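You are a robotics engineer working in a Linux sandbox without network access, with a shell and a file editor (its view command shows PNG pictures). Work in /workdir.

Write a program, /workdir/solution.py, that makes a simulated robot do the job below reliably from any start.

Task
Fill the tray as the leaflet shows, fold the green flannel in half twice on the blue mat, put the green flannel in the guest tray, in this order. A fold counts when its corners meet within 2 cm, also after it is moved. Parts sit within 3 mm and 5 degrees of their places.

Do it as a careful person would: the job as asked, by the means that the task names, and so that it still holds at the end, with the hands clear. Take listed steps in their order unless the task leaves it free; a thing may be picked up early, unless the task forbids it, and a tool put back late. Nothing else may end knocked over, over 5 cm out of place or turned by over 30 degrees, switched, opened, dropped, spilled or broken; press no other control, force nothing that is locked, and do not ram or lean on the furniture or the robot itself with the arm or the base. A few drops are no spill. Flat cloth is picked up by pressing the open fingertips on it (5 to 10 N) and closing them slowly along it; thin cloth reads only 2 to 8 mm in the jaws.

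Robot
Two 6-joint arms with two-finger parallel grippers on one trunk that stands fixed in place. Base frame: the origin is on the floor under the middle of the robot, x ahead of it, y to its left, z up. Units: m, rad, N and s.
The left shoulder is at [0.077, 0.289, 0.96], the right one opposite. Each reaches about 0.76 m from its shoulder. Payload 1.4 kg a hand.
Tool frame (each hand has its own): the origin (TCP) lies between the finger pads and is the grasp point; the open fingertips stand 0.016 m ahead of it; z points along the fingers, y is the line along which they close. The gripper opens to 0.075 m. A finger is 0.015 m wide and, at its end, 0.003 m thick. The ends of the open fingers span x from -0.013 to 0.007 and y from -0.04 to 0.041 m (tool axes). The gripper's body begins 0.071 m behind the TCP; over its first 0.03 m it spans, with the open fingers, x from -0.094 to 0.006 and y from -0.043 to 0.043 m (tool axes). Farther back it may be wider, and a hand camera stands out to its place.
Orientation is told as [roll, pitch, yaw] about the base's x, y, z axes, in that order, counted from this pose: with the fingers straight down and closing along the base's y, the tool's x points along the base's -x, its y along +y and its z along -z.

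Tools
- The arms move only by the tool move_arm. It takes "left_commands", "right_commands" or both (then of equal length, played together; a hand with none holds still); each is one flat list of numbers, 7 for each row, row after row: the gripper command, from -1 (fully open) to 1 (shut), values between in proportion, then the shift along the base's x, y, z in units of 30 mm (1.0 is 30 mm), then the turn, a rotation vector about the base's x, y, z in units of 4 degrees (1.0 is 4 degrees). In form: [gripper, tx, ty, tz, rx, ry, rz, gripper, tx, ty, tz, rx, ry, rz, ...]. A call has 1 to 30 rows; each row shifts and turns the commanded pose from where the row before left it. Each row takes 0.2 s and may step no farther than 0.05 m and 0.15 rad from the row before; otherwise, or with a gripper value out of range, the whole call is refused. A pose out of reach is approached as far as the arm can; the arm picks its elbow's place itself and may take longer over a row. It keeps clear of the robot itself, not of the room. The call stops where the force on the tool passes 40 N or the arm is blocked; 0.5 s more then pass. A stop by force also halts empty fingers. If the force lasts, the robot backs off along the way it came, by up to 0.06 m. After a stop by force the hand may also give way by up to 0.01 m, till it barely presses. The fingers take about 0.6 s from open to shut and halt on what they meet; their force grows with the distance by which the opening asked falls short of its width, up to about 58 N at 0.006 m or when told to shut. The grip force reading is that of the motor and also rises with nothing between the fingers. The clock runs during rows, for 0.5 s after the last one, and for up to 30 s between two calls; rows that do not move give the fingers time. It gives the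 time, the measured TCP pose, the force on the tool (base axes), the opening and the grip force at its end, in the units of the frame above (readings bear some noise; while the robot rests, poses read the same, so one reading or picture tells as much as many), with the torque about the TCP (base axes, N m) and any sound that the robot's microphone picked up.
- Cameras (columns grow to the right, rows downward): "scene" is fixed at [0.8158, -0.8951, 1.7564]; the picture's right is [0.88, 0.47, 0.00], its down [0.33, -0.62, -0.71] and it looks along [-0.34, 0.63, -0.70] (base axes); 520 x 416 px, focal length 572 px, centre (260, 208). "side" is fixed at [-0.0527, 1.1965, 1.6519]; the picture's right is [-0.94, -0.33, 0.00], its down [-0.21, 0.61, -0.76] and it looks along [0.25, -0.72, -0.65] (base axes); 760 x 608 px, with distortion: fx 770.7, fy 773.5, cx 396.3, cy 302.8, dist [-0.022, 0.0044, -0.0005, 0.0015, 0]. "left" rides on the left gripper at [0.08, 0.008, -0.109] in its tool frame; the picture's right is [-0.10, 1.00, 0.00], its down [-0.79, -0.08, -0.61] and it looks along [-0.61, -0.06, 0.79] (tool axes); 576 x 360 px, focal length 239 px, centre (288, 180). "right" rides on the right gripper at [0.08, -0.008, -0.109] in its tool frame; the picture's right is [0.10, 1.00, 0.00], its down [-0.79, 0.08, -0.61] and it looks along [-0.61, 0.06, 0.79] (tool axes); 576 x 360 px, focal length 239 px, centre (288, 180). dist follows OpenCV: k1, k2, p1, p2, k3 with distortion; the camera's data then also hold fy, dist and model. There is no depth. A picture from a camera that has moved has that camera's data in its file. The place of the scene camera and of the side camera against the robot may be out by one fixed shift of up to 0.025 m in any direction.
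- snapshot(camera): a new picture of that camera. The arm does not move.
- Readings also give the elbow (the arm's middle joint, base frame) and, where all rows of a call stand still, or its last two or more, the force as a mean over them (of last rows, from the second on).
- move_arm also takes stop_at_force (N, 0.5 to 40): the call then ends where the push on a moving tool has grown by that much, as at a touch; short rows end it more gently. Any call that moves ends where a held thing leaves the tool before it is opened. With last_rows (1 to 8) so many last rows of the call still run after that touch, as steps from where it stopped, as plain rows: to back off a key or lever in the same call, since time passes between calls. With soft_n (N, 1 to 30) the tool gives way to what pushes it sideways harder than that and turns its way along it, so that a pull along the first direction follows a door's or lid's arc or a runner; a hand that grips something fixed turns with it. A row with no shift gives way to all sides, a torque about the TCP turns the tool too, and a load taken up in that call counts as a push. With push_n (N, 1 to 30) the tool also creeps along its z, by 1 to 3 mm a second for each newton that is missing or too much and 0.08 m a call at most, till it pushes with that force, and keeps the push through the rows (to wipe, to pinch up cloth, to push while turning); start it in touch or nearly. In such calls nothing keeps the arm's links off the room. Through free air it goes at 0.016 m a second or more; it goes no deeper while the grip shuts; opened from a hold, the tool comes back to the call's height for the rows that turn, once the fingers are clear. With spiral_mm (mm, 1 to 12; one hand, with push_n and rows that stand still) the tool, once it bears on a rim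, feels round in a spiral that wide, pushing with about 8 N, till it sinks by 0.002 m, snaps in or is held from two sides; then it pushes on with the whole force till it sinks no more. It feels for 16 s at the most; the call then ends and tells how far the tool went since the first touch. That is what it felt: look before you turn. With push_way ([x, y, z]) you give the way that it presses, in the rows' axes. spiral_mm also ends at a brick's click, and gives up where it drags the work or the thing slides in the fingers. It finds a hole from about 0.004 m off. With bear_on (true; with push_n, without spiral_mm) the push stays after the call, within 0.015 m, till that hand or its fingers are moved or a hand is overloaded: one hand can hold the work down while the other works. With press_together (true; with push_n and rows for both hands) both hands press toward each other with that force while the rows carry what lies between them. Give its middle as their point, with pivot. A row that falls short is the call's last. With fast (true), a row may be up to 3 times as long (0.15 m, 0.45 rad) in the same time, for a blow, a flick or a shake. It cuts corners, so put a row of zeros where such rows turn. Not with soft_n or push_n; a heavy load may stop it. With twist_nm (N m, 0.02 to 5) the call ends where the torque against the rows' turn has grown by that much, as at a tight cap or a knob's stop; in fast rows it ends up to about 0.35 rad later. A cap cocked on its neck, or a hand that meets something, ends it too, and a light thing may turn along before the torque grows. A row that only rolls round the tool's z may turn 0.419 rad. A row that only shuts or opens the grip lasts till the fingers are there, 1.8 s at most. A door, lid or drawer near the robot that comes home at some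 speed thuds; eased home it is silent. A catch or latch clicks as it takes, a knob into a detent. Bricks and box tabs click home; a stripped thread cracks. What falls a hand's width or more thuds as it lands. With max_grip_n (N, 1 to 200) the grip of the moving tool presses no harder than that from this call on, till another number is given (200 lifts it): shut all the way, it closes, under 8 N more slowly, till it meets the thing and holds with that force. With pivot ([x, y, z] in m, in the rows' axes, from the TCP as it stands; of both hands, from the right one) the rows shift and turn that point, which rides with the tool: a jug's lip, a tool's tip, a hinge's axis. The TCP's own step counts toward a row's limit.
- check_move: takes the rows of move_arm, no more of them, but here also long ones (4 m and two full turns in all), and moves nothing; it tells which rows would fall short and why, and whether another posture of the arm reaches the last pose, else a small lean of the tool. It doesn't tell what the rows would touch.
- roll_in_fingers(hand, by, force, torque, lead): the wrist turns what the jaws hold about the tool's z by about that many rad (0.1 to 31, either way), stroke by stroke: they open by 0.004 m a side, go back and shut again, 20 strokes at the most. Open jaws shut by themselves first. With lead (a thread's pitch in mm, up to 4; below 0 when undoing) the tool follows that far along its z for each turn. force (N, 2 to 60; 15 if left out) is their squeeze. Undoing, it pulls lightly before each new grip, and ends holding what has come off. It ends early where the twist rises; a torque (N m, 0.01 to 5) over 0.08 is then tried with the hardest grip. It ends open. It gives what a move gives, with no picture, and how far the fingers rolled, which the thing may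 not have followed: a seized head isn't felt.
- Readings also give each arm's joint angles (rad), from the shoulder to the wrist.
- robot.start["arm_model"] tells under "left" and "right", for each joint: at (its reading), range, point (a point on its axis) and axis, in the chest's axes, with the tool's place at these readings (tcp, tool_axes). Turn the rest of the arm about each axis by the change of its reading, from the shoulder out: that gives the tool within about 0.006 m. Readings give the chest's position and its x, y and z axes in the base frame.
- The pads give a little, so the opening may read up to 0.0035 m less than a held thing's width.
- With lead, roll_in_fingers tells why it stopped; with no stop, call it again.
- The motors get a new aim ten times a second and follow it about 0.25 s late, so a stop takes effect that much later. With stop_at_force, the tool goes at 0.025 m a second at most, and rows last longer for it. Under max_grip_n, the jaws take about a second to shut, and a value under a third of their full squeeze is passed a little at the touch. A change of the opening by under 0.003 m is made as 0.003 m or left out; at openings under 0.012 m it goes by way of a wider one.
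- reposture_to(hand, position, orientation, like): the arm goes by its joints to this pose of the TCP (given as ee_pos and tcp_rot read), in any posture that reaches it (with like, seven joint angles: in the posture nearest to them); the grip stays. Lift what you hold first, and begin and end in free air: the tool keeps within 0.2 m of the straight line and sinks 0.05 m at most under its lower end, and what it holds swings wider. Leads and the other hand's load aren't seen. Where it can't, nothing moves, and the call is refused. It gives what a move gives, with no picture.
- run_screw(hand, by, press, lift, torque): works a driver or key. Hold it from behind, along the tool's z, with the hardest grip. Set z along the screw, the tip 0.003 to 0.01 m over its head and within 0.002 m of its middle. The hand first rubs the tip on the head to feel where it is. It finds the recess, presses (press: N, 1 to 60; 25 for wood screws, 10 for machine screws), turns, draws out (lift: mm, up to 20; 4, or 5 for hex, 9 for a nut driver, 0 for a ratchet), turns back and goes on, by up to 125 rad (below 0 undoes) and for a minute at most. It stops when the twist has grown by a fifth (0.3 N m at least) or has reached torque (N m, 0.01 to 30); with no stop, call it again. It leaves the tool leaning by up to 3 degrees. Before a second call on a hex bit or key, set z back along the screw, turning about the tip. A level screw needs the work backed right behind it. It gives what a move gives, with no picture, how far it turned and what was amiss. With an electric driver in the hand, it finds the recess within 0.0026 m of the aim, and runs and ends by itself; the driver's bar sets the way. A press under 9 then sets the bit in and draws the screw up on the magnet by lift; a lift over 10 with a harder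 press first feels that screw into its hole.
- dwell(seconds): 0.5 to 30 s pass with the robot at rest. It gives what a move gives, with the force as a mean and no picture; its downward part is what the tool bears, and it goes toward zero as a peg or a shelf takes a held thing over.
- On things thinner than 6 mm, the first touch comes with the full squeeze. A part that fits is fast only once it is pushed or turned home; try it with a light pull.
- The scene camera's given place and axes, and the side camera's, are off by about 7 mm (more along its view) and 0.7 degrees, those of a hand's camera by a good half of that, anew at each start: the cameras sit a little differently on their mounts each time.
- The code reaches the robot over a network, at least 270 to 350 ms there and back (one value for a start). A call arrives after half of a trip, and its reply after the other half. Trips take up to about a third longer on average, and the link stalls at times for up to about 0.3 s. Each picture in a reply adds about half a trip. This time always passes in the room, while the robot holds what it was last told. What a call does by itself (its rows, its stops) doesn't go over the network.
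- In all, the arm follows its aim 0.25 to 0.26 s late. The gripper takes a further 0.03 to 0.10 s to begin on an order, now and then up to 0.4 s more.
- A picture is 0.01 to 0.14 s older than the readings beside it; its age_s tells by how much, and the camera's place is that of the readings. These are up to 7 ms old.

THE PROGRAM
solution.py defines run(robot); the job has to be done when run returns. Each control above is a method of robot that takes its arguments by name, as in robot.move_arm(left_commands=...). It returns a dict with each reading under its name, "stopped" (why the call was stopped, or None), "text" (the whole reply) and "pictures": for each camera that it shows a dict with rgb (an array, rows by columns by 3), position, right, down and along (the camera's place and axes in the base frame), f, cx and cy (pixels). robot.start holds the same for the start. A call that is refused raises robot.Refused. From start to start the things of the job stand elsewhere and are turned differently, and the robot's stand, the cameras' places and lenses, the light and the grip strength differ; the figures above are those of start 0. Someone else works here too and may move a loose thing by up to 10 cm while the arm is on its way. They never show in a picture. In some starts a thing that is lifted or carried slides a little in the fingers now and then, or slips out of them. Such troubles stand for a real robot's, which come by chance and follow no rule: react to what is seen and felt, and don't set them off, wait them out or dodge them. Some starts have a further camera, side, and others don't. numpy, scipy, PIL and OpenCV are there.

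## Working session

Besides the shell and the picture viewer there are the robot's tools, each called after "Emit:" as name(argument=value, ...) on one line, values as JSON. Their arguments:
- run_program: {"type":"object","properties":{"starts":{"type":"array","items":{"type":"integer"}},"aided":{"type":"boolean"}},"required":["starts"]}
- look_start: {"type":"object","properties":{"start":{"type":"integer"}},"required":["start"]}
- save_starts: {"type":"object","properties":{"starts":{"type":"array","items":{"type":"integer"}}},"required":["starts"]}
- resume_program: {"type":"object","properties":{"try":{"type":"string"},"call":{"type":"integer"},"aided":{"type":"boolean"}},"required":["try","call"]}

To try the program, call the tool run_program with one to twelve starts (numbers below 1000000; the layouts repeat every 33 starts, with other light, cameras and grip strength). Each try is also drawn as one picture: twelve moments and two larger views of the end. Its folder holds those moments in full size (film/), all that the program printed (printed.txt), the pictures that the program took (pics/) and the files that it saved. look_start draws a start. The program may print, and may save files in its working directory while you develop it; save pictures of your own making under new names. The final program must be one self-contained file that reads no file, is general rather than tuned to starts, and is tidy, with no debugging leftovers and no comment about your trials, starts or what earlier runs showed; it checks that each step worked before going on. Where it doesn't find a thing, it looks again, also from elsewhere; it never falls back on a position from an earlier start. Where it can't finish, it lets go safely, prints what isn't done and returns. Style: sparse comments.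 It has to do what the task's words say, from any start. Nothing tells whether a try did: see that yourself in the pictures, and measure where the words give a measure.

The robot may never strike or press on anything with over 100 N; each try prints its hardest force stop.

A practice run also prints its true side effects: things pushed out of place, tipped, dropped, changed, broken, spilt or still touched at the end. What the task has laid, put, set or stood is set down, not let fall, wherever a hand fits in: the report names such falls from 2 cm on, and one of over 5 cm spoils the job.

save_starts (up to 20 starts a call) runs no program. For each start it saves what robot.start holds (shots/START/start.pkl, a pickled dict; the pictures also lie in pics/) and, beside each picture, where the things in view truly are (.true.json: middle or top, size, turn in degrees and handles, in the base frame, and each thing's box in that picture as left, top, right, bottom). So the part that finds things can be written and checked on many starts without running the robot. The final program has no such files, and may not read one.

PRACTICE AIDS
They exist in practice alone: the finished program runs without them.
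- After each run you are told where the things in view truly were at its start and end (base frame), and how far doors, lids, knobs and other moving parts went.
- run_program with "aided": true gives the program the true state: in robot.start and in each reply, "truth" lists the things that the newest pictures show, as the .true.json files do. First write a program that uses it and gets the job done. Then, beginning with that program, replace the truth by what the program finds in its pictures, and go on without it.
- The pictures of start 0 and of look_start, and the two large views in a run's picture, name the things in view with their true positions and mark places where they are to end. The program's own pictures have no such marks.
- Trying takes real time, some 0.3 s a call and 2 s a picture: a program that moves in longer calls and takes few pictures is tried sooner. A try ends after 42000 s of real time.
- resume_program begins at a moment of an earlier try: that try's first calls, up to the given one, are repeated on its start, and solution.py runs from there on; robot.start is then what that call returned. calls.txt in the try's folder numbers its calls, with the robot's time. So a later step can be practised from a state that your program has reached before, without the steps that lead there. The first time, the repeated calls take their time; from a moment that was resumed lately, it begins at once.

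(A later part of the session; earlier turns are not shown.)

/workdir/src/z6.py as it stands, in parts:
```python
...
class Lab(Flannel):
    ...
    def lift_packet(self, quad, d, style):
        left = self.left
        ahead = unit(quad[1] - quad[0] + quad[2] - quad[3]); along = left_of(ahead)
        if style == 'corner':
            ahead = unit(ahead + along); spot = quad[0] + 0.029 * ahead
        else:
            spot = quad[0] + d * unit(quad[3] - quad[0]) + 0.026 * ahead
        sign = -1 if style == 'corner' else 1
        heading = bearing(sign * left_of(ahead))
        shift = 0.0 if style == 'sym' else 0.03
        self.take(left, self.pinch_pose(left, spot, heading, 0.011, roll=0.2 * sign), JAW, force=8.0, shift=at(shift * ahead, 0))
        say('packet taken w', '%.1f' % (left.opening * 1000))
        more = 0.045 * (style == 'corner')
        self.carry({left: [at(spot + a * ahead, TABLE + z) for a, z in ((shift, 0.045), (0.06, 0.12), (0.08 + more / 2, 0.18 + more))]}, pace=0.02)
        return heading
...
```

Emit:
run_program(starts=[0,2,4,5,6,9,10,11,15,18,27,31], aided=true)

```text
start 0: the program ran to its end; ended at 1361 s after 541 calls; force stops 0; side effects: none; picture: runs/039_start0/film.png
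truly, at the start (base frame, m): green mini bottle middle [0.665, -0.061, 0.781], turned 22.0 degrees; orange mini bottle middle [0.614, -0.189, 0.781], turned -105.0 degrees; pink mini bottle middle [0.569, -0.277, 0.781], turned 121.0 degrees; mini toothpaste middle [0.668, -0.148, 0.782], turned 118.0 degrees; teal dish middle [0.326, -0.172, 0.749], turned -90.0 degrees; lilac soap middle [0.413, -0.186, 0.751], turned -32.0 degrees; china pot middle [0.439, -0.294, 0.762], turned -32.0 degrees; red votive candle middle [0.5, -0.188, 0.754], turned 49.0 degrees; bamboo lid middle [0.354, -0.287, 0.753], turned 105.0 degrees; green flannel middle [0.51, 0.286, 0.764], its own corners [[0.596, 0.283, 0.748], [0.507, 0.253, 0.743], [0.554, 0.227, 0.76], [0.446, 0.427, 0.744]], 22% lying open; blue mat top [0.48, 0.425, 0.74], turned 90.0 degrees; guest tray top [0.398, 0.0, 0.748], turned -90.0 degrees; guest tray middle [0.455, 0.0, 0.754], turned -90.0 degrees
truly, at the end (base frame, m): green mini bottle middle [0.665, -0.061, 0.781], turned 22.0 degrees; orange mini bottle middle [0.614, -0.189, 0.781], turned -105.0 degrees; pink mini bottle middle [0.569, -0.277, 0.781], turned 121.0 degrees; mini toothpaste middle [0.668, -0.148, 0.782], turned 118.0 degrees; teal dish middle [0.326, -0.172, 0.749], turned -90.0 degrees; lilac soap middle [0.413, -0.186, 0.751], turned -32.0 degrees; china pot middle [0.439, -0.294, 0.762], turned -32.0 degrees; red votive candle middle [0.5, -0.188, 0.754], turned 49.0 degrees; bamboo lid middle [0.354, -0.287, 0.753], turned 105.0 degrees; green flannel middle [0.387, 0.014, 0.761], its own corners [[0.313, 0.079, 0.763], [0.337, 0.101, 0.772], [0.344, 0.119, 0.781], [0.341, 0.107, 0.778]], 28% lying open; blue mat top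 [0.48, 0.425, 0.74], turned 90.0 degrees; guest tray top [0.398, 0.0, 0.748], turned -90.0 degrees; guest tray middle [0.455, 0.0, 0.754], turned -90.0 degrees

start 2: the program ran to its end; ended at 1315 s after 457 calls; force stops 0; side effects: none; picture: runs/039_start2/film.png
truly, at the start (base frame, m): green mini bottle middle [0.484, -0.312, 0.781], turned 25.0 degrees; orange mini bottle middle [0.557, -0.269, 0.781], turned 180.0 degrees; pink mini bottle middle [0.586, -0.36, 0.781], turned -149.0 degrees; mini toothpaste middle [0.378, -0.36, 0.782], turned -60.0 degrees; teal dish middle [0.289, -0.229, 0.749], turned -91.0 degrees; lilac soap middle [0.36, -0.208, 0.751], turned -96.0 degrees; china pot middle [0.312, -0.322, 0.762], turned 76.0 degrees; red votive candle middle [0.61, -0.131, 0.754], turned -76.0 degrees; bamboo lid middle [0.473, -0.238, 0.753], turned 68.0 degrees; green flannel middle [0.465, 0.23, 0.764], its own corners [[0.541, 0.268, 0.754], [0.481, 0.2, 0.744], [0.532, 0.205, 0.761], [0.343, 0.319, 0.743]], 23% lying open; blue mat top [0.43, 0.375, 0.74], turned 90.0 degrees; guest tray top [0.348, -0.05, 0.748], turned -90.0 degrees; guest tray middle [0.405, -0.05, 0.754], turned -90.0 degrees
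truly, at the end (base frame, m): green mini bottle middle [0.484, -0.312, 0.781], turned 25.0 degrees; orange mini bottle middle [0.557, -0.269, 0.781], turned 180.0 degrees; pink mini bottle middle [0.586, -0.36, 0.781], turned -149.0 degrees; mini toothpaste middle [0.378, -0.36, 0.782], turned -60.0 degrees; teal dish middle [0.289, -0.229, 0.749], turned -91.0 degrees; lilac soap middle [0.36, -0.208, 0.751], turned -96.0 degrees; china pot middle [0.312, -0.322, 0.762], turned 76.0 degrees; red votive candle middle [0.61, -0.131, 0.754], turned -76.0 degrees; bamboo lid middle [0.473, -0.238, 0.753], turned 68.0 degrees; green flannel middle [0.496, 0.301, 0.755], its own corners [[0.525, 0.471, 0.743], [0.491, 0.161, 0.743], [0.428, 0.147, 0.748], [0.435, 0.35, 0.745]], 34% lying open; blue mat top [0.43, 0.375, 0.74], turned 90.0 degrees; guest tray top [0.348, -0.05, 0.748], turned -90.0 degrees; yellow t-shirt middle [0.733, 0.535, 0.764], its own corners (two of the hem, then the upper outer ends) [[0.707, 0.487, 0.742], [0.676, 0.553, 0.742], [0.702, 0.582, 0.741], [0.79, 0.456, 0.746]], the middle of its top edge [0.729, 0.585, 0.75], 26% lying open; folded cream t-shirt middle [0.399, 0.754, 0.77], turned -89.0 degrees; folded pink t-shirt middle [0.396, 0.761, 0.79], turned -90.0 degrees; folded blue t-shirt middle [0.403, 0.758, 0.75], turned -91.0 degrees

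start 4: the program ran to its end; ended at 1232 s after 422 calls; force stops 0; side effects: none; picture: runs/039_start4/film.png
truly, at the start (base frame, m): green mini bottle middle [0.486, -0.259, 0.781], turned 156.0 degrees; orange mini bottle middle [0.667, -0.344, 0.781], turned 94.0 degrees; pink mini bottle middle [0.305, -0.247, 0.781], turned -176.0 degrees; mini toothpaste middle [0.657, -0.404, 0.782], turned -177.0 degrees; teal dish middle [0.395, -0.266, 0.749], turned 89.0 degrees; lilac soap middle [0.43, -0.352, 0.751], turned 29.0 degrees; china pot middle [0.601, -0.32, 0.762], turned 166.0 degrees; red votive candle middle [0.512, -0.409, 0.754], turned 168.0 degrees; bamboo lid middle [0.345, -0.372, 0.753], turned -112.0 degrees; green flannel middle [0.526, 0.157, 0.764], its own corners [[0.612, 0.175, 0.749], [0.527, 0.133, 0.743], [0.583, 0.119, 0.752], [0.439, 0.28, 0.743]], 21% lying open; blue mat top [0.48, 0.325, 0.74], turned 90.0 degrees; guest tray top [0.398, -0.1, 0.748], turned -90.0 degrees; guest tray middle [0.455, -0.1, 0.754], turned -90.0 degrees
truly, at the end (base frame, m): green mini bottle middle [0.486, -0.259, 0.781], turned 156.0 degrees; orange mini bottle middle [0.667, -0.344, 0.781], turned 94.0 degrees; pink mini bottle middle [0.305, -0.247, 0.781], turned -176.0 degrees; mini toothpaste middle [0.657, -0.404, 0.782], turned -177.0 degrees; teal dish middle [0.395, -0.266, 0.749], turned 89.0 degrees; lilac soap middle [0.43, -0.352, 0.751], turned 29.0 degrees; china pot middle [0.601, -0.32, 0.762], turned 166.0 degrees; red votive candle middle [0.512, -0.409, 0.754], turned 168.0 degrees; bamboo lid middle [0.345, -0.372, 0.753], turned -112.0 degrees; green flannel middle [0.366, 0.22, 0.764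], its own corners [[0.388, 0.35, 0.746], [0.409, 0.138, 0.755], [0.381, 0.13, 0.746], [0.398, 0.215, 0.743]], 23% lying open; blue mat top [0.48, 0.325, 0.74], turned 90.0 degrees; guest tray top [0.398, -0.1, 0.748], turned -90.0 degrees; folded pink t-shirt middle [0.446, 0.711, 0.79], turned -90.0 degrees; folded cream t-shirt middle [0.449, 0.704, 0.77], turned -89.0 degrees; folded blue t-shirt middle [0.453, 0.708, 0.75], turned -91.0 degrees; blue bath cup middle [0.325, 0.865, 0.756], turned 90.0 degrees

start 5: the program ran to its end; ended at 1241 s after 391 calls; force stops 0; side effects: none; picture: runs/039_start5/film.png
truly, at the start (base frame, m): green mini bottle middle [0.535, -0.169, 0.781], turned -31.0 degrees; orange mini bottle middle [0.682, -0.115, 0.781], turned -180.0 degrees; pink mini bottle middle [0.537, -0.244, 0.781], turned 113.0 degrees; mini toothpaste middle [0.612, -0.108, 0.782], turned 159.0 degrees; teal dish middle [0.383, -0.125, 0.749], turned 84.0 degrees; lilac soap middle [0.465, -0.142, 0.751], turned -88.0 degrees; china pot middle [0.461, -0.227, 0.762], turned -163.0 degrees; red votive candle middle [0.656, -0.214, 0.754], turned -156.0 degrees; bamboo lid middle [0.348, -0.223, 0.753], turned 81.0 degrees; green flannel middle [0.527, 0.393, 0.766], its own corners [[0.6, 0.493, 0.743], [0.539, 0.367, 0.743], [0.591, 0.388, 0.763], [0.418, 0.483, 0.743]], 26% lying open; blue mat top [0.53, 0.475, 0.74], turned 90.0 degrees; guest tray top [0.448, 0.05, 0.748], turned -90.0 degrees; guest tray middle [0.505, 0.05, 0.754], turned -90.0 degrees
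truly, at the end (base frame, m): green mini bottle middle [0.535, -0.169, 0.781], turned -31.0 degrees; orange mini bottle middle [0.682, -0.115, 0.781], turned -180.0 degrees; pink mini bottle middle [0.537, -0.244, 0.781], turned 113.0 degrees; mini toothpaste middle [0.612, -0.108, 0.782], turned 159.0 degrees; teal dish middle [0.383, -0.125, 0.749], turned 84.0 degrees; lilac soap middle [0.465, -0.142, 0.751], turned -88.0 degrees; china pot middle [0.461, -0.227, 0.762], turned -163.0 degrees; red votive candle middle [0.656, -0.214, 0.754], turned -156.0 degrees; bamboo lid middle [0.348, -0.223, 0.753], turned 81.0 degrees; green flannel middle [0.483, 0.37, 0.748], its own corners [[0.511, 0.487, 0.749], [0.547, 0.232, 0.779], [0.377, 0.223, 0.743], [0.347, 0.534, 0.751]], 68% lying open; blue mat top [0.53, 0.475, 0.74], turned 90.0 degrees; guest tray top [0.458, 0.051, 0.748], turned -92.0 degrees; yellow t-shirt middle [0.833, 0.635, 0.764], its own corners (two of the hem, then the upper outer ends) [[0.807, 0.587, 0.742], [0.776, 0.653, 0.742], [0.802, 0.682, 0.741], [0.89, 0.556, 0.746]], the middle of its top edge [0.829, 0.685, 0.75], 26% lying open; folded cream t-shirt middle [0.499, 0.854, 0.77], turned -89.0 degrees; folded pink t-shirt middle [0.496, 0.861, 0.79], turned -90.0 degrees; folded blue t-shirt middle [0.503, 0.858, 0.75], turned -91.0 degrees

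start 6: the program ran to its end; ended at 1198 s after 431 calls; force stops 1, the hardest at 40 N; side effects: none; picture: runs/039_start6/film.png
truly, at the start (base frame, m): green mini bottle middle [0.584, -0.289, 0.781], turned 81.0 degrees; orange mini bottle middle [0.463, -0.328, 0.781], turned -167.0 degrees; pink mini bottle middle [0.676, -0.307, 0.781], turned -47.0 degrees; mini toothpaste middle [0.614, -0.229, 0.782], turned 120.0 degrees; teal dish middle [0.321, -0.23, 0.749], turned -81.0 degrees; lilac soap middle [0.412, -0.238, 0.751], turned -70.0 degrees; china pot middle [0.397, -0.338, 0.762], turned 24.0 degrees; red votive candle middle [0.525, -0.236, 0.754], turned 26.0 degrees; bamboo lid middle [0.319, -0.365, 0.753], turned 104.0 degrees; green flannel middle [0.557, 0.279, 0.763], its own corners [[0.635, 0.363, 0.745], [0.57, 0.247, 0.744], [0.623, 0.244, 0.748], [0.446, 0.385, 0.743]], 24% lying open; blue mat top [0.48, 0.375, 0.74], turned 90.0 degrees; guest tray top [0.398, -0.05, 0.748], turned -90.0 degrees; guest tray middle [0.455, -0.05, 0.754], turned -90.0 degrees
truly, at the end (base frame, m): green mini bottle middle [0.584, -0.289, 0.781], turned 81.0 degrees; orange mini bottle middle [0.463, -0.328, 0.781], turned -167.0 degrees; pink mini bottle middle [0.676, -0.307, 0.781], turned -47.0 degrees; mini toothpaste middle [0.614, -0.229, 0.782], turned 120.0 degrees; teal dish middle [0.321, -0.23, 0.749], turned -81.0 degrees; lilac soap middle [0.412, -0.238, 0.751], turned -70.0 degrees; china pot middle [0.397, -0.338, 0.762], turned 24.0 degrees; red votive candle middle [0.525, -0.236, 0.754], turned 26.0 degrees; bamboo lid middle [0.319, -0.365, 0.753], turned 104.0 degrees; green flannel middle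 [0.401, 0.226, 0.763], its own corners [[0.407, 0.258, 0.743], [0.509, 0.248, 0.745], [0.411, 0.163, 0.743], [0.338, 0.164, 0.765]], 23% lying open; blue mat top [0.48, 0.375, 0.74], turned 90.0 degrees; guest tray top [0.398, -0.05, 0.748], turned -90.0 degrees; folded pink t-shirt middle [0.446, 0.761, 0.79], turned -90.0 degrees; folded cream t-shirt middle [0.449, 0.754, 0.77], turned -89.0 degrees; folded blue t-shirt middle [0.453, 0.758, 0.75], turned -91.0 degrees

start 9: the program ran to its end; ended at 1268 s after 448 calls; force stops 0; side effects: none; picture: runs/039_start9/film.png
truly, at the start (base frame, m): green mini bottle middle [0.587, -0.152, 0.781], turned 86.0 degrees; orange mini bottle middle [0.507, -0.269, 0.781], turned -39.0 degrees; pink mini bottle middle [0.686, -0.29, 0.781], turned 153.0 degrees; mini toothpaste middle [0.521, -0.18, 0.782], turned -87.0 degrees; teal dish middle [0.597, -0.236, 0.749], turned 178.0 degrees; lilac soap middle [0.39, -0.162, 0.751], turned -15.0 degrees; china pot middle [0.37, -0.289, 0.762], turned -177.0 degrees; red votive candle middle [0.446, -0.256, 0.754], turned 76.0 degrees; bamboo lid middle [0.301, -0.207, 0.753], turned -108.0 degrees; green flannel middle [0.425, 0.26, 0.763], its own corners [[0.536, 0.303, 0.745], [0.425, 0.225, 0.743], [0.467, 0.199, 0.762], [0.366, 0.398, 0.743]], 24% lying open; blue mat top [0.43, 0.425, 0.74], turned 90.0 degrees; guest tray top [0.348, 0.0, 0.748], turned -90.0 degrees; guest tray middle [0.405, 0.0, 0.754], turned -90.0 degrees
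truly, at the end (base frame, m): green mini bottle middle [0.587, -0.152, 0.781], turned 86.0 degrees; orange mini bottle middle [0.507, -0.269, 0.781], turned -39.0 degrees; pink mini bottle middle [0.686, -0.29, 0.781], turned 153.0 degrees; mini toothpaste middle [0.521, -0.18, 0.782], turned -87.0 degrees; teal dish middle [0.597, -0.236, 0.749], turned 178.0 degrees; lilac soap middle [0.39, -0.162, 0.751], turned -15.0 degrees; china pot middle [0.37, -0.289, 0.762], turned -177.0 degrees; red votive candle middle [0.446, -0.256, 0.754], turned 76.0 degrees; bamboo lid middle [0.301, -0.207, 0.753], turned -108.0 degrees; green flannel middle [0.355, 0.269, 0.761], its own corners [[0.32, 0.2, 0.76], [0.304, 0.209, 0.755], [0.398, 0.263, 0.743], [0.411, 0.281, 0.743]], 23% lying open; blue mat top [0.43, 0.425, 0.74], turned 90.0 degrees; guest tray top [0.348, 0.0, 0.748], turned -90.0 degrees; folded pink t-shirt middle [0.396, 0.811, 0.79], turned -90.0 degrees; folded cream t-shirt middle [0.399, 0.804, 0.77], turned -89.0 degrees; folded blue t-shirt middle [0.403, 0.808, 0.75], turned -91.0 degrees

start 10: the program ran to its end; ended at 1190 s after 382 calls; force stops 0; side effects: none; picture: runs/039_start10/film.png
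truly, at the start (base frame, m): green mini bottle middle [0.602, -0.314, 0.781], turned -179.0 degrees; orange mini bottle middle [0.532, -0.281, 0.781], turned 100.0 degrees; pink mini bottle middle [0.293, -0.266, 0.781], turned -176.0 degrees; mini toothpaste middle [0.406, -0.165, 0.782], turned 78.0 degrees; teal dish middle [0.247, -0.172, 0.749], turned -66.0 degrees; lilac soap middle [0.341, -0.172, 0.751], turned -158.0 degrees; china pot middle [0.466, -0.261, 0.762], turned -29.0 degrees; red votive candle middle [0.522, -0.183, 0.754], turned 86.0 degrees; bamboo lid middle [0.228, -0.276, 0.753], turned -104.0 degrees; green flannel middle [0.469, 0.302, 0.764], its own corners [[0.552, 0.327, 0.744], [0.474, 0.277, 0.743], [0.534, 0.274, 0.76], [0.374, 0.419, 0.745]], 21% lying open; blue mat top [0.43, 0.425, 0.74], turned 90.0 degrees; guest tray top [0.348, 0.0, 0.748], turned -90.0 degrees; guest tray middle [0.405, 0.0, 0.754], turned -90.0 degrees
truly, at the end (base frame, m): green mini bottle middle [0.602, -0.314, 0.781], turned -179.0 degrees; orange mini bottle middle [0.532, -0.281, 0.781], turned 100.0 degrees; pink mini bottle middle [0.293, -0.266, 0.781], turned -176.0 degrees; mini toothpaste middle [0.406, -0.165, 0.782], turned 78.0 degrees; teal dish middle [0.247, -0.172, 0.749], turned -66.0 degrees; lilac soap middle [0.341, -0.172, 0.751], turned -158.0 degrees; china pot middle [0.466, -0.261, 0.762], turned -29.0 degrees; red votive candle middle [0.522, -0.183, 0.754], turned 86.0 degrees; bamboo lid middle [0.228, -0.276, 0.753], turned -104.0 degrees; green flannel middle [0.465, 0.415, 0.753], its own corners [[0.391, 0.28, 0.75], [0.438, 0.583, 0.743], [0.5, 0.439, 0.774], [0.372, 0.294, 0.75]], 41% lying open; blue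 mat top [0.43, 0.425, 0.74], turned 90.0 degrees; guest tray top [0.348, 0.0, 0.748], turned -90.0 degrees; yellow t-shirt middle [0.732, 0.585, 0.764], its own corners (two of the hem, then the upper outer ends) [[0.706, 0.537, 0.742], [0.675, 0.603, 0.742], [0.701, 0.633, 0.741], [0.789, 0.506, 0.746]], the middle of its top edge [0.728, 0.636, 0.75], 26% lying open; folded cream t-shirt middle [0.399, 0.804, 0.77], turned -89.0 degrees; folded pink t-shirt middle [0.395, 0.811, 0.79], turned -90.0 degrees; folded blue t-shirt middle [0.402, 0.808, 0.75], turned -91.0 degrees

start 11: the program ran to its end; ended at 1173 s after 415 calls; force stops 0; side effects: none; picture: runs/039_start11/film.png
truly, at the start (base frame, m): green mini bottle middle [0.42, -0.285, 0.781], turned 129.0 degrees; orange mini bottle middle [0.567, -0.222, 0.781], turned -17.0 degrees; pink mini bottle middle [0.47, -0.154, 0.781], turned -4.0 degrees; mini toothpaste middle [0.38, -0.102, 0.782], turned 74.0 degrees; teal dish middle [0.308, -0.155, 0.749], turned 106.0 degrees; lilac soap middle [0.532, -0.117, 0.751], turned 91.0 degrees; china pot middle [0.349, -0.264, 0.762], turned -33.0 degrees; red votive candle middle [0.391, -0.173, 0.754], turned -133.0 degrees; bamboo lid middle [0.22, -0.177, 0.753], turned 40.0 degrees; green flannel middle [0.429, 0.385, 0.767], its own corners [[0.505, 0.47, 0.767], [0.441, 0.364, 0.743], [0.496, 0.391, 0.758], [0.328, 0.479, 0.743]], 22% lying open; blue mat top [0.38, 0.475, 0.74], turned 90.0 degrees; guest tray top [0.298, 0.05, 0.748], turned -90.0 degrees; guest tray middle [0.355, 0.05, 0.754], turned -90.0 degrees
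truly, at the end (base frame, m): green mini bottle middle [0.42, -0.285, 0.781], turned 129.0 degrees; orange mini bottle middle [0.567, -0.222, 0.781], turned -17.0 degrees; pink mini bottle middle [0.47, -0.154, 0.781], turned -4.0 degrees; mini toothpaste middle [0.38, -0.102, 0.782], turned 74.0 degrees; teal dish middle [0.308, -0.155, 0.749], turned 106.0 degrees; lilac soap middle [0.532, -0.117, 0.751], turned 91.0 degrees; china pot middle [0.349, -0.264, 0.762], turned -33.0 degrees; red votive candle middle [0.391, -0.173, 0.754], turned -133.0 degrees; bamboo lid middle [0.22, -0.177, 0.753], turned 40.0 degrees; green flannel middle [0.452, 0.489, 0.76], its own corners [[0.507, 0.396, 0.743], [0.472, 0.486, 0.772], [0.468, 0.496, 0.801], [0.447, 0.466, 0.743]], 26% lying open; blue mat top [0.38, 0.475, 0.74], turned 90.0 degrees; guest tray top [0.298, 0.05, 0.748], turned -90.0 degrees; yellow t-shirt middle [0.683, 0.635, 0.764], its own corners (two of the hem, then the upper outer ends) [[0.657, 0.587, 0.742], [0.626, 0.653, 0.742], [0.652, 0.682, 0.741], [0.74, 0.556, 0.745]], the middle of its top edge [0.679, 0.685, 0.75], 26% lying open; folded cream t-shirt middle [0.349, 0.854, 0.77], turned -89.0 degrees; folded pink t-shirt middle [0.346, 0.861, 0.79], turned -90.0 degrees; folded blue t-shirt middle [0.353, 0.858, 0.75], turned -91.0 degrees

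start 15: the program ran to its end; ended at 1266 s after 397 calls; force stops 0; side effects: none; picture: runs/039_start15/film.png
truly, at the start (base frame, m): green mini bottle middle [0.448, -0.092, 0.781], turned -130.0 degrees; orange mini bottle middle [0.381, -0.175, 0.781], turned -68.0 degrees; pink mini bottle middle [0.194, -0.051, 0.781], turned -68.0 degrees; mini toothpaste middle [0.523, -0.159, 0.782], turned -101.0 degrees; teal dish middle [0.32, -0.084, 0.749], turned 1.0 degrees; lilac soap middle [0.201, -0.198, 0.751], turned -156.0 degrees; china pot middle [0.305, -0.204, 0.762], turned 17.0 degrees; red votive candle middle [0.515, -0.053, 0.754], turned -26.0 degrees; bamboo lid middle [0.22, -0.13, 0.753], turned 7.0 degrees; green flannel middle [0.456, 0.425, 0.765], its own corners [[0.562, 0.461, 0.744], [0.457, 0.39, 0.744], [0.496, 0.349, 0.746], [0.377, 0.564, 0.745]], 24% lying open; blue mat top [0.38, 0.525, 0.74], turned 90.0 degrees; guest tray top [0.298, 0.1, 0.748], turned -90.0 degrees; guest tray middle [0.355, 0.1, 0.754], turned -90.0 degrees
truly, at the end (base frame, m): green mini bottle middle [0.448, -0.092, 0.781], turned -130.0 degrees; orange mini bottle middle [0.381, -0.175, 0.781], turned -68.0 degrees; pink mini bottle middle [0.194, -0.051, 0.781], turned -68.0 degrees; mini toothpaste middle [0.523, -0.159, 0.782], turned -101.0 degrees; teal dish middle [0.32, -0.084, 0.749], turned 1.0 degrees; lilac soap middle [0.201, -0.198, 0.751], turned -156.0 degrees; china pot middle [0.305, -0.204, 0.762], turned 17.0 degrees; red votive candle middle [0.515, -0.053, 0.754], turned -26.0 degrees; bamboo lid middle [0.22, -0.13, 0.753], turned 7.0 degrees; green flannel middle [0.403, 0.435, 0.746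], its own corners [[0.434, 0.263, 0.765], [0.268, 0.299, 0.743], [0.294, 0.614, 0.743], [0.386, 0.549, 0.748]], 70% lying open; blue mat top [0.38, 0.525, 0.74], turned 90.0 degrees; guest tray top [0.298, 0.1, 0.748], turned -90.0 degrees; yellow t-shirt middle [0.682, 0.685, 0.764], its own corners (two of the hem, then the upper outer ends) [[0.656, 0.637, 0.742], [0.625, 0.703, 0.742], [0.651, 0.732, 0.741], [0.739, 0.606, 0.746]], the middle of its top edge [0.678, 0.736, 0.75], 26% lying open; folded cream t-shirt middle [0.349, 0.904, 0.77], turned -89.0 degrees; folded pink t-shirt middle [0.345, 0.911, 0.79], turned -90.0 degrees; folded blue t-shirt middle [0.352, 0.908, 0.75], turned -91.0 degrees

start 18: the program ran to its end; ended at 1333 s after 494 calls; force stops 2, the hardest at 40 N; side effects: none; picture: runs/039_start18/film.png
truly, at the start (base frame, m): green mini bottle middle [0.362, -0.352, 0.781], turned -119.0 degrees; orange mini bottle middle [0.528, -0.388, 0.781], turned 168.0 degrees; pink mini bottle middle [0.501, -0.314, 0.781], turned 33.0 degrees; mini toothpaste middle [0.514, -0.245, 0.782], turned -159.0 degrees; teal dish middle [0.261, -0.274, 0.749], turned -111.0 degrees; lilac soap middle [0.588, -0.278, 0.751], turned 97.0 degrees; china pot middle [0.3, -0.433, 0.762], turned 31.0 degrees; red votive candle middle [0.619, -0.373, 0.754], turned 3.0 degrees; bamboo lid middle [0.389, -0.283, 0.753], turned -143.0 degrees; green flannel middle [0.48, 0.215, 0.763], its own corners [[0.553, 0.305, 0.744], [0.493, 0.182, 0.743], [0.546, 0.185, 0.751], [0.366, 0.314, 0.743]], 24% lying open; blue mat top [0.43, 0.325, 0.74], turned 90.0 degrees; guest tray top [0.348, -0.1, 0.748], turned -90.0 degrees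; guest tray middle [0.405, -0.1, 0.754], turned -90.0 degrees
truly, at the end (base frame, m): green mini bottle middle [0.362, -0.352, 0.781], turned -119.0 degrees; orange mini bottle middle [0.528, -0.388, 0.781], turned 168.0 degrees; pink mini bottle middle [0.501, -0.314, 0.781], turned 33.0 degrees; mini toothpaste middle [0.514, -0.245, 0.782], turned -159.0 degrees; teal dish middle [0.261, -0.274, 0.749], turned -111.0 degrees; lilac soap middle [0.588, -0.278, 0.751], turned 97.0 degrees; china pot middle [0.3, -0.433, 0.762], turned 31.0 degrees; red votive candle middle [0.619, -0.373, 0.754], turned 3.0 degrees; bamboo lid middle [0.389, -0.283, 0.753], turned -143.0 degrees; green flannel middle [0.401, 0.295, 0.744], its own corners [[0.545, 0.441, 0.747], [0.526, 0.136, 0.743], [0.247, 0.142, 0.748], [0.26, 0.456, 0.753]], 91% lying open; blue mat top [0.43, 0.325, 0.74], turned 90.0 degrees; guest tray top [0.348, -0.1, 0.748], turned -90.0 degrees; yellow t-shirt middle [0.733, 0.485, 0.764], its own corners (two of the hem, then the upper outer ends) [[0.707, 0.437, 0.742], [0.676, 0.503, 0.742], [0.702, 0.532, 0.741], [0.79, 0.406, 0.746]], the middle of its top edge [0.729, 0.535, 0.75], 26% lying open; folded cream t-shirt middle [0.399, 0.704, 0.77], turned -89.0 degrees; folded pink t-shirt middle [0.396, 0.711, 0.79], turned -90.0 degrees; folded blue t-shirt middle [0.403, 0.708, 0.75], turned -91.0 degrees

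start 27: the program ran to its end; ended at 1246 s after 410 calls; force stops 0; side effects: none; picture: runs/039_start27/film.png
truly, at the start (base frame, m): green mini bottle middle [0.369, -0.141, 0.781], turned -86.0 degrees; orange mini bottle middle [0.456, -0.22, 0.781], turned -81.0 degrees; pink mini bottle middle [0.615, -0.047, 0.781], turned -59.0 degrees; mini toothpaste middle [0.502, -0.093, 0.782], turned 25.0 degrees; teal dish middle [0.268, -0.084, 0.749], turned -86.0 degrees; lilac soap middle [0.364, -0.084, 0.751], turned 11.0 degrees; china pot middle [0.363, -0.213, 0.762], turned -14.0 degrees; red votive candle middle [0.519, -0.161, 0.754], turned 90.0 degrees; bamboo lid middle [0.247, -0.189, 0.753], turned 98.0 degrees; green flannel middle [0.411, 0.392, 0.765], its own corners [[0.489, 0.431, 0.749], [0.426, 0.362, 0.744], [0.474, 0.364, 0.762], [0.29, 0.483, 0.744]], 22% lying open; blue mat top [0.43, 0.525, 0.74], turned 90.0 degrees; guest tray top [0.348, 0.1, 0.748], turned -90.0 degrees; guest tray middle [0.405, 0.1, 0.754], turned -90.0 degrees
truly, at the end (base frame, m): green mini bottle middle [0.369, -0.141, 0.781], turned -86.0 degrees; orange mini bottle middle [0.456, -0.22, 0.781], turned -81.0 degrees; pink mini bottle middle [0.615, -0.047, 0.781], turned -59.0 degrees; mini toothpaste middle [0.502, -0.093, 0.782], turned 25.0 degrees; teal dish middle [0.26, -0.091, 0.749], turned -79.0 degrees; lilac soap middle [0.364, -0.084, 0.751], turned 11.0 degrees; china pot middle [0.363, -0.213, 0.762], turned -14.0 degrees; red votive candle middle [0.519, -0.161, 0.754], turned 90.0 degrees; bamboo lid middle [0.247, -0.189, 0.753], turned 98.0 degrees; green flannel middle [0.389, 0.395, 0.751],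 its own corners [[0.396, 0.522, 0.755], [0.417, 0.264, 0.8], [0.359, 0.299, 0.743], [0.307, 0.544, 0.743]], 54% lying open; blue mat top [0.43, 0.525, 0.74], turned 90.0 degrees; guest tray top [0.265, 0.077, 0.748], turned -24.0 degrees; yellow t-shirt middle [0.733, 0.685, 0.764], its own corners (two of the hem, then the upper outer ends) [[0.707, 0.637, 0.742], [0.676, 0.703, 0.742], [0.702, 0.732, 0.741], [0.79, 0.606, 0.746]], the middle of its top edge [0.729, 0.735, 0.75], 26% lying open; folded cream t-shirt middle [0.399, 0.904, 0.77], turned -89.0 degrees; folded pink t-shirt middle [0.396, 0.911, 0.79], turned -90.0 degrees; guest tray middle [0.288, 0.129, 0.754], turned -24.0 degrees

start 31: the program ran to its end; ended at 1317 s after 447 calls; force stops 0; side effects: none; picture: runs/039_start31/film.png
truly, at the start (base frame, m): green mini bottle middle [0.588, -0.173, 0.781], turned -10.0 degrees; orange mini bottle middle [0.545, -0.077, 0.781], turned 97.0 degrees; pink mini bottle middle [0.664, -0.101, 0.781], turned 84.0 degrees; mini toothpaste middle [0.676, 0.07, 0.782], turned 18.0 degrees; teal dish middle [0.339, -0.072, 0.749], turned -15.0 degrees; lilac soap middle [0.489, -0.175, 0.751], turned 145.0 degrees; china pot middle [0.479, -0.091, 0.762], turned -15.0 degrees; red votive candle middle [0.599, -0.119, 0.754], turned -83.0 degrees; bamboo lid middle [0.319, -0.154, 0.753], turned -102.0 degrees; green flannel middle [0.427, 0.426, 0.763], its own corners [[0.511, 0.504, 0.744], [0.443, 0.394, 0.743], [0.493, 0.394, 0.751], [0.313, 0.527, 0.743]], 24% lying open; blue mat top [0.48, 0.525, 0.74], turned 90.0 degrees; guest tray top [0.398, 0.1, 0.748], turned -90.0 degrees; guest tray middle [0.455, 0.1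, 0.754], turned -90.0 degrees
truly, at the end (base frame, m): green mini bottle middle [0.588, -0.173, 0.781], turned -10.0 degrees; orange mini bottle middle [0.545, -0.077, 0.781], turned 97.0 degrees; pink mini bottle middle [0.664, -0.101, 0.781], turned 84.0 degrees; mini toothpaste middle [0.676, 0.07, 0.782], turned 18.0 degrees; teal dish middle [0.339, -0.072, 0.749], turned -15.0 degrees; lilac soap middle [0.489, -0.175, 0.751], turned 145.0 degrees; china pot middle [0.479, -0.091, 0.762], turned -15.0 degrees; red votive candle middle [0.599, -0.119, 0.754], turned -83.0 degrees; bamboo lid middle [0.319, -0.154, 0.753], turned -102.0 degrees; green flannel middle [0.414, 0.395, 0.746], its own corners [[0.281, 0.232, 0.75], [0.538, 0.259, 0.761], [0.501, 0.553, 0.76], [0.273, 0.546, 0.743]], 77% lying open; blue mat top [0.48, 0.525, 0.74], turned 90.0 degrees; guest tray top [0.398, 0.1, 0.748], turned -90.0 degrees; yellow t-shirt middle [0.782, 0.685, 0.764], its own corners (two of the hem, then the upper outer ends) [[0.756, 0.637, 0.742], [0.725, 0.703, 0.742], [0.751, 0.733, 0.741], [0.839, 0.606, 0.746]], the middle of its top edge [0.778, 0.736, 0.75], 26% lying open; folded cream t-shirt middle [0.449, 0.904, 0.77], turned -89.0 degrees; folded pink t-shirt middle [0.445, 0.911, 0.79], turned -90.0 degrees; folded blue t-shirt middle [0.452, 0.908, 0.75], turned -91.0 degrees
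```

```bash
cd /workdir; for s in 0 2 4 5 6 9 10 11 15 18 27 31; do echo == $s; grep -h "F1 laid\|F1 patted\|F1 final\|TUNE2\|F2 T" runs/039_start$s/say.txt | sed -E 's/^\[([0-9]+) [^]]*\]/\1/; s/ quad.*//; s/B moved/Bm/' | cut -c1-110; done
```

```text
== 0
95 F1 laid T-B (14,-1,7) T'-B' (-6,-13,3) Bm ((-2,-2),(-1,1))
99 F1 patted T-B (14,-1,6) T'-B' (-6,-12,3) Bm ((-1,-2),(-1,-0))
146 F1 final T-B (10,0,8) T'-B' (-7,-10,5) Bm ((-14,-8),(3,-3))
146 TUNE2 70 75
165 F2 T,B',T' ((8,1),(-4,-5),(-6,-14)) z(3,8,33,27) max 21
410 F1 laid T-B (26,-1,20) T'-B' (-8,-23,4) Bm ((-12,-1),(3,0))
460 F1 final T-B (23,-10,14) T'-B' (-11,-22,4) Bm ((-51,11),(15,5))
460 TUNE2 70 60
479 F2 T,B',T' ((21,-10),(2,0),(-2,4)) z(3,11,24,12) max 27
== 2
== 4
151 F1 laid T-B (9,9,6) T'-B' (4,-16,6) Bm ((1,-2),(-1,1))
180 F1 final T-B (7,9,6) T'-B' (3,-16,6) Bm ((-8,-15),(-3,-8))
180 TUNE2 70 75
199 F2 T,B',T' ((7,8),(-15,-7),(-4,-16)) z(3,8,20,11) max 27
== 5
== 6
227 F1 laid T-B (16,-14,-1) T'-B' (11,-18,2) Bm ((1,-3),(0,1))
276 F1 final T-B (15,-17,1) T'-B' (5,-19,4) Bm ((-29,16),(-7,1))
276 TUNE2 55 75
295 F2 T,B',T' ((15,-16),(8,-26),(15,-18)) z(3,3,48,36) max 27
== 9
137 F1 laid T-B (29,-3,2) T'-B' (-29,-14,0) Bm ((0,-2),(-1,-1))
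141 F1 patted T-B (20,1,1) T'-B' (-29,-14,0) Bm ((2,-1),(-1,-1))
188 F1 final T-B (16,-3,2) T'-B' (-30,-8,1) Bm ((-29,-3),(30,-0))
188 TUNE2 55 60
207 F2 T,B',T' ((13,-4),(26,-6),(-5,-16)) z(7,9,38,28) max 33
== 10
135 F1 laid T-B (6,2,15) T'-B' (-16,-7,24) Bm ((-20,-7),(7,-9))
183 F1 final T-B (-3,3,14) T'-B' (-34,-2,16) Bm ((-18,-11),(27,-17))
183 TUNE2 55 60
202 F2 T,B',T' ((-6,3),(25,24),(-18,9)) z(3,16,34,16) max 46
== 11
108 F1 laid T-B (13,-3,7) T'-B' (4,-13,4) Bm ((-7,0),(-2,-0))
139 F1 final T-B (8,-3,8) T'-B' (4,-13,4) Bm ((-13,-1),(-2,-1))
139 TUNE2 55 75
158 F2 T,B',T' ((7,-4),(-4,-9),(-12,-11)) z(3,8,16,6) max 20
== 15
== 18
105 F1 laid T-B (6,4,7) T'-B' (4,-11,5) Bm ((-3,-2),(-2,-0))
109 F1 patted T-B (3,4,7) T'-B' (-8,-16,5) Bm ((-3,-2),(-3,-1))
158 F1 final T-B (-4,6,8) T'-B' (-7,-14,7) Bm ((-4,-17),(-8,-13))
158 TUNE2 70 75
287 F1 laid T-B (7,3,19) T'-B' (-12,-17,0) Bm ((-9,-3),(-1,-2))
291 F1 patted T-B (6,1,13) T'-B' (-12,-17,0) Bm ((-7,-3),(-1,-2))
340 F1 final T-B (5,-1,12) T'-B' (-12,-15,3) Bm ((-8,-4),(2,-3))
340 TUNE2 55 60
359 F2 T,B',T' ((4,-1),(-2,2),(-5,3)) z(3,9,22,14) max 10
== 27
== 31
101 F1 laid T-B (5,-6,12) T'-B' (-16,-23,2) Bm ((1,-0),(2,1))
105 F1 patted T-B (-2,-4,6) T'-B' (-16,-23,2) Bm ((6,1),(3,1))
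135 F1 final T-B (-2,-4,5) T'-B' (-19,-22,1) Bm ((-3,12),(29,15))
135 TUNE2 55 75
154 F2 T,B',T' ((-4,-4),(-8,-9),(-16,-8)) z(3,7,17,10) max 18
```

```bash
cd /workdir; for s in 0 2 4 5 6 9 10 11 15 18 27 31; do echo == $s; grep -h -A2 "CARRY\|packet taken" runs/039_start$s/say.txt | grep -v "^--\|hanging\|peek\|TROUBLE\|SURVEY\|STOP" | sed -E 's/^\[([0-9]+) [^]]*\]/\1/; s/ quad.*//; s/packet taken//' | tr -d '\n' | sed -E 's/([0-9]+  w )/\n\1/g; s/ +/ /g' | cut -c1-190; echo; done
```

```text
== 0

174 w 10.7185 CARRY 0 edge 75 plain ((8,1),(-4,-5),(-6,-14)) z(3,8,33,27) max 21 ((10,-8),(-3,-7),(-4,-19)) z(3,7,16,6) max 
19194 w 11.2205 CARRY 1 edge 48 plain ((10,-8),(-3,-7),(-4,-19)) z(3,7,16,6) max 19 ((3,-9),(-10,-4),(-11,-16)) z(3,6,13,3) max 
19214 w 11.0226 CARRY 2 edge 75 rolled ((3,-9),(-10,-4),(-11,-16)) z(3,6,13,3) max 19 ((-12,-9),(-12,7),(-20,0)) z(11,14,31,12) max 
20486 w 8.8497 CARRY 0 corner 0 plain ((21,-10),(2,0),(-2,4)) z(3,11,24,12) max 27 ((25,-13),(1,-6),(3,-2)) z(3,12,23,16) max 
28506 w 11.5518 CARRY 1 edge 48 rolled ((25,-13),(1,-6),(3,-2)) z(3,12,23,16) max 28 ((26,-26),(-5,-1),(-1,-4)) z(2,10,13,9) max 
40525 w 11.5537 CARRY 2 edge 22 rolled ((26,-26),(-5,-1),(-1,-4)) z(2,10,13,9) max 40 ((-24,-22),(7,18),(4,6)) z(32,23,41,38) max 51

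== 2

== 4

== 5

== 6

304 w 9.2315 CARRY 0 corner 0 plain ((15,-16),(8,-26),(15,-18)) z(3,3,48,36) max 27 ((-17,-15),(5,-21),(5,-12)) z(3,3,49,39) max 
23325 w 10.1336 CARRY 1 edge 75 plain ((-17,-15),(5,-21),(5,-12)) z(3,3,49,39) max 23 ((-11,-20),(9,-44),(11,-38)) z(3,3,47,39) max 45

== 9

216 w 11.2228 CARRY 0 edge 48 rolled ((13,-4),(26,-6),(-5,-16)) z(7,9,38,28) max 33 ((3,-14),(31,-17),(-2,-26)) z(3,6,22,11) max 35

== 10

== 11

165 w 10.6176 CARRY 0 edge 22 plain ((7,-4),(-4,-9),(-12,-11)) z(3,8,16,6) max 20 ((8,-8),(-2,-9),(-7,-10)) z(3,11,19,9) max 
15185 w 12.2196 CARRY 1 edge 48 plain ((8,-8),(-2,-9),(-7,-10)) z(3,11,19,9) max 15 ((10,-8),(1,-10),(-2,-14)) z(3,10,19,10) max 
14205 w 11.8216 CARRY 2 edge 48 plain ((10,-8),(1,-10),(-2,-14)) z(3,10,19,10) max 14 ((-7,-16),(-10,-8),(-14,-3)) z(16,16,25,15) max 17

== 15

== 18

369 w 9.1381 CARRY 0 edge 48 rolled ((4,-1),(-2,2),(-5,3)) z(3,9,22,14) max 10 ((-1,-10),(-17,9),(-14,2)) z(3,8,12,7) max 
25388 w 8.3399 CARRY 1 corner 0 plain ((-1,-10),(-17,9),(-14,2)) z(3,8,12,7) max 25 ((5,-11),(-17,8),(-12,2)) z(4,11,15,8) max 
29408 w 9.1420 CARRY 2 edge 75 rolled ((5,-11),(-17,8),(-12,2)) z(4,11,15,8) max 29 ((-60,66),(-25,80),(-34,80)) z(11,15,28,11) max 89

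== 27

== 31

163 w 8.8174 CARRY 0 corner 0 plain ((-4,-4),(-8,-9),(-16,-8)) z(3,7,17,10) max 18 ((-10,-142),(-21,-140),(-22,-145)) z(12,3,12,3) max 147
```

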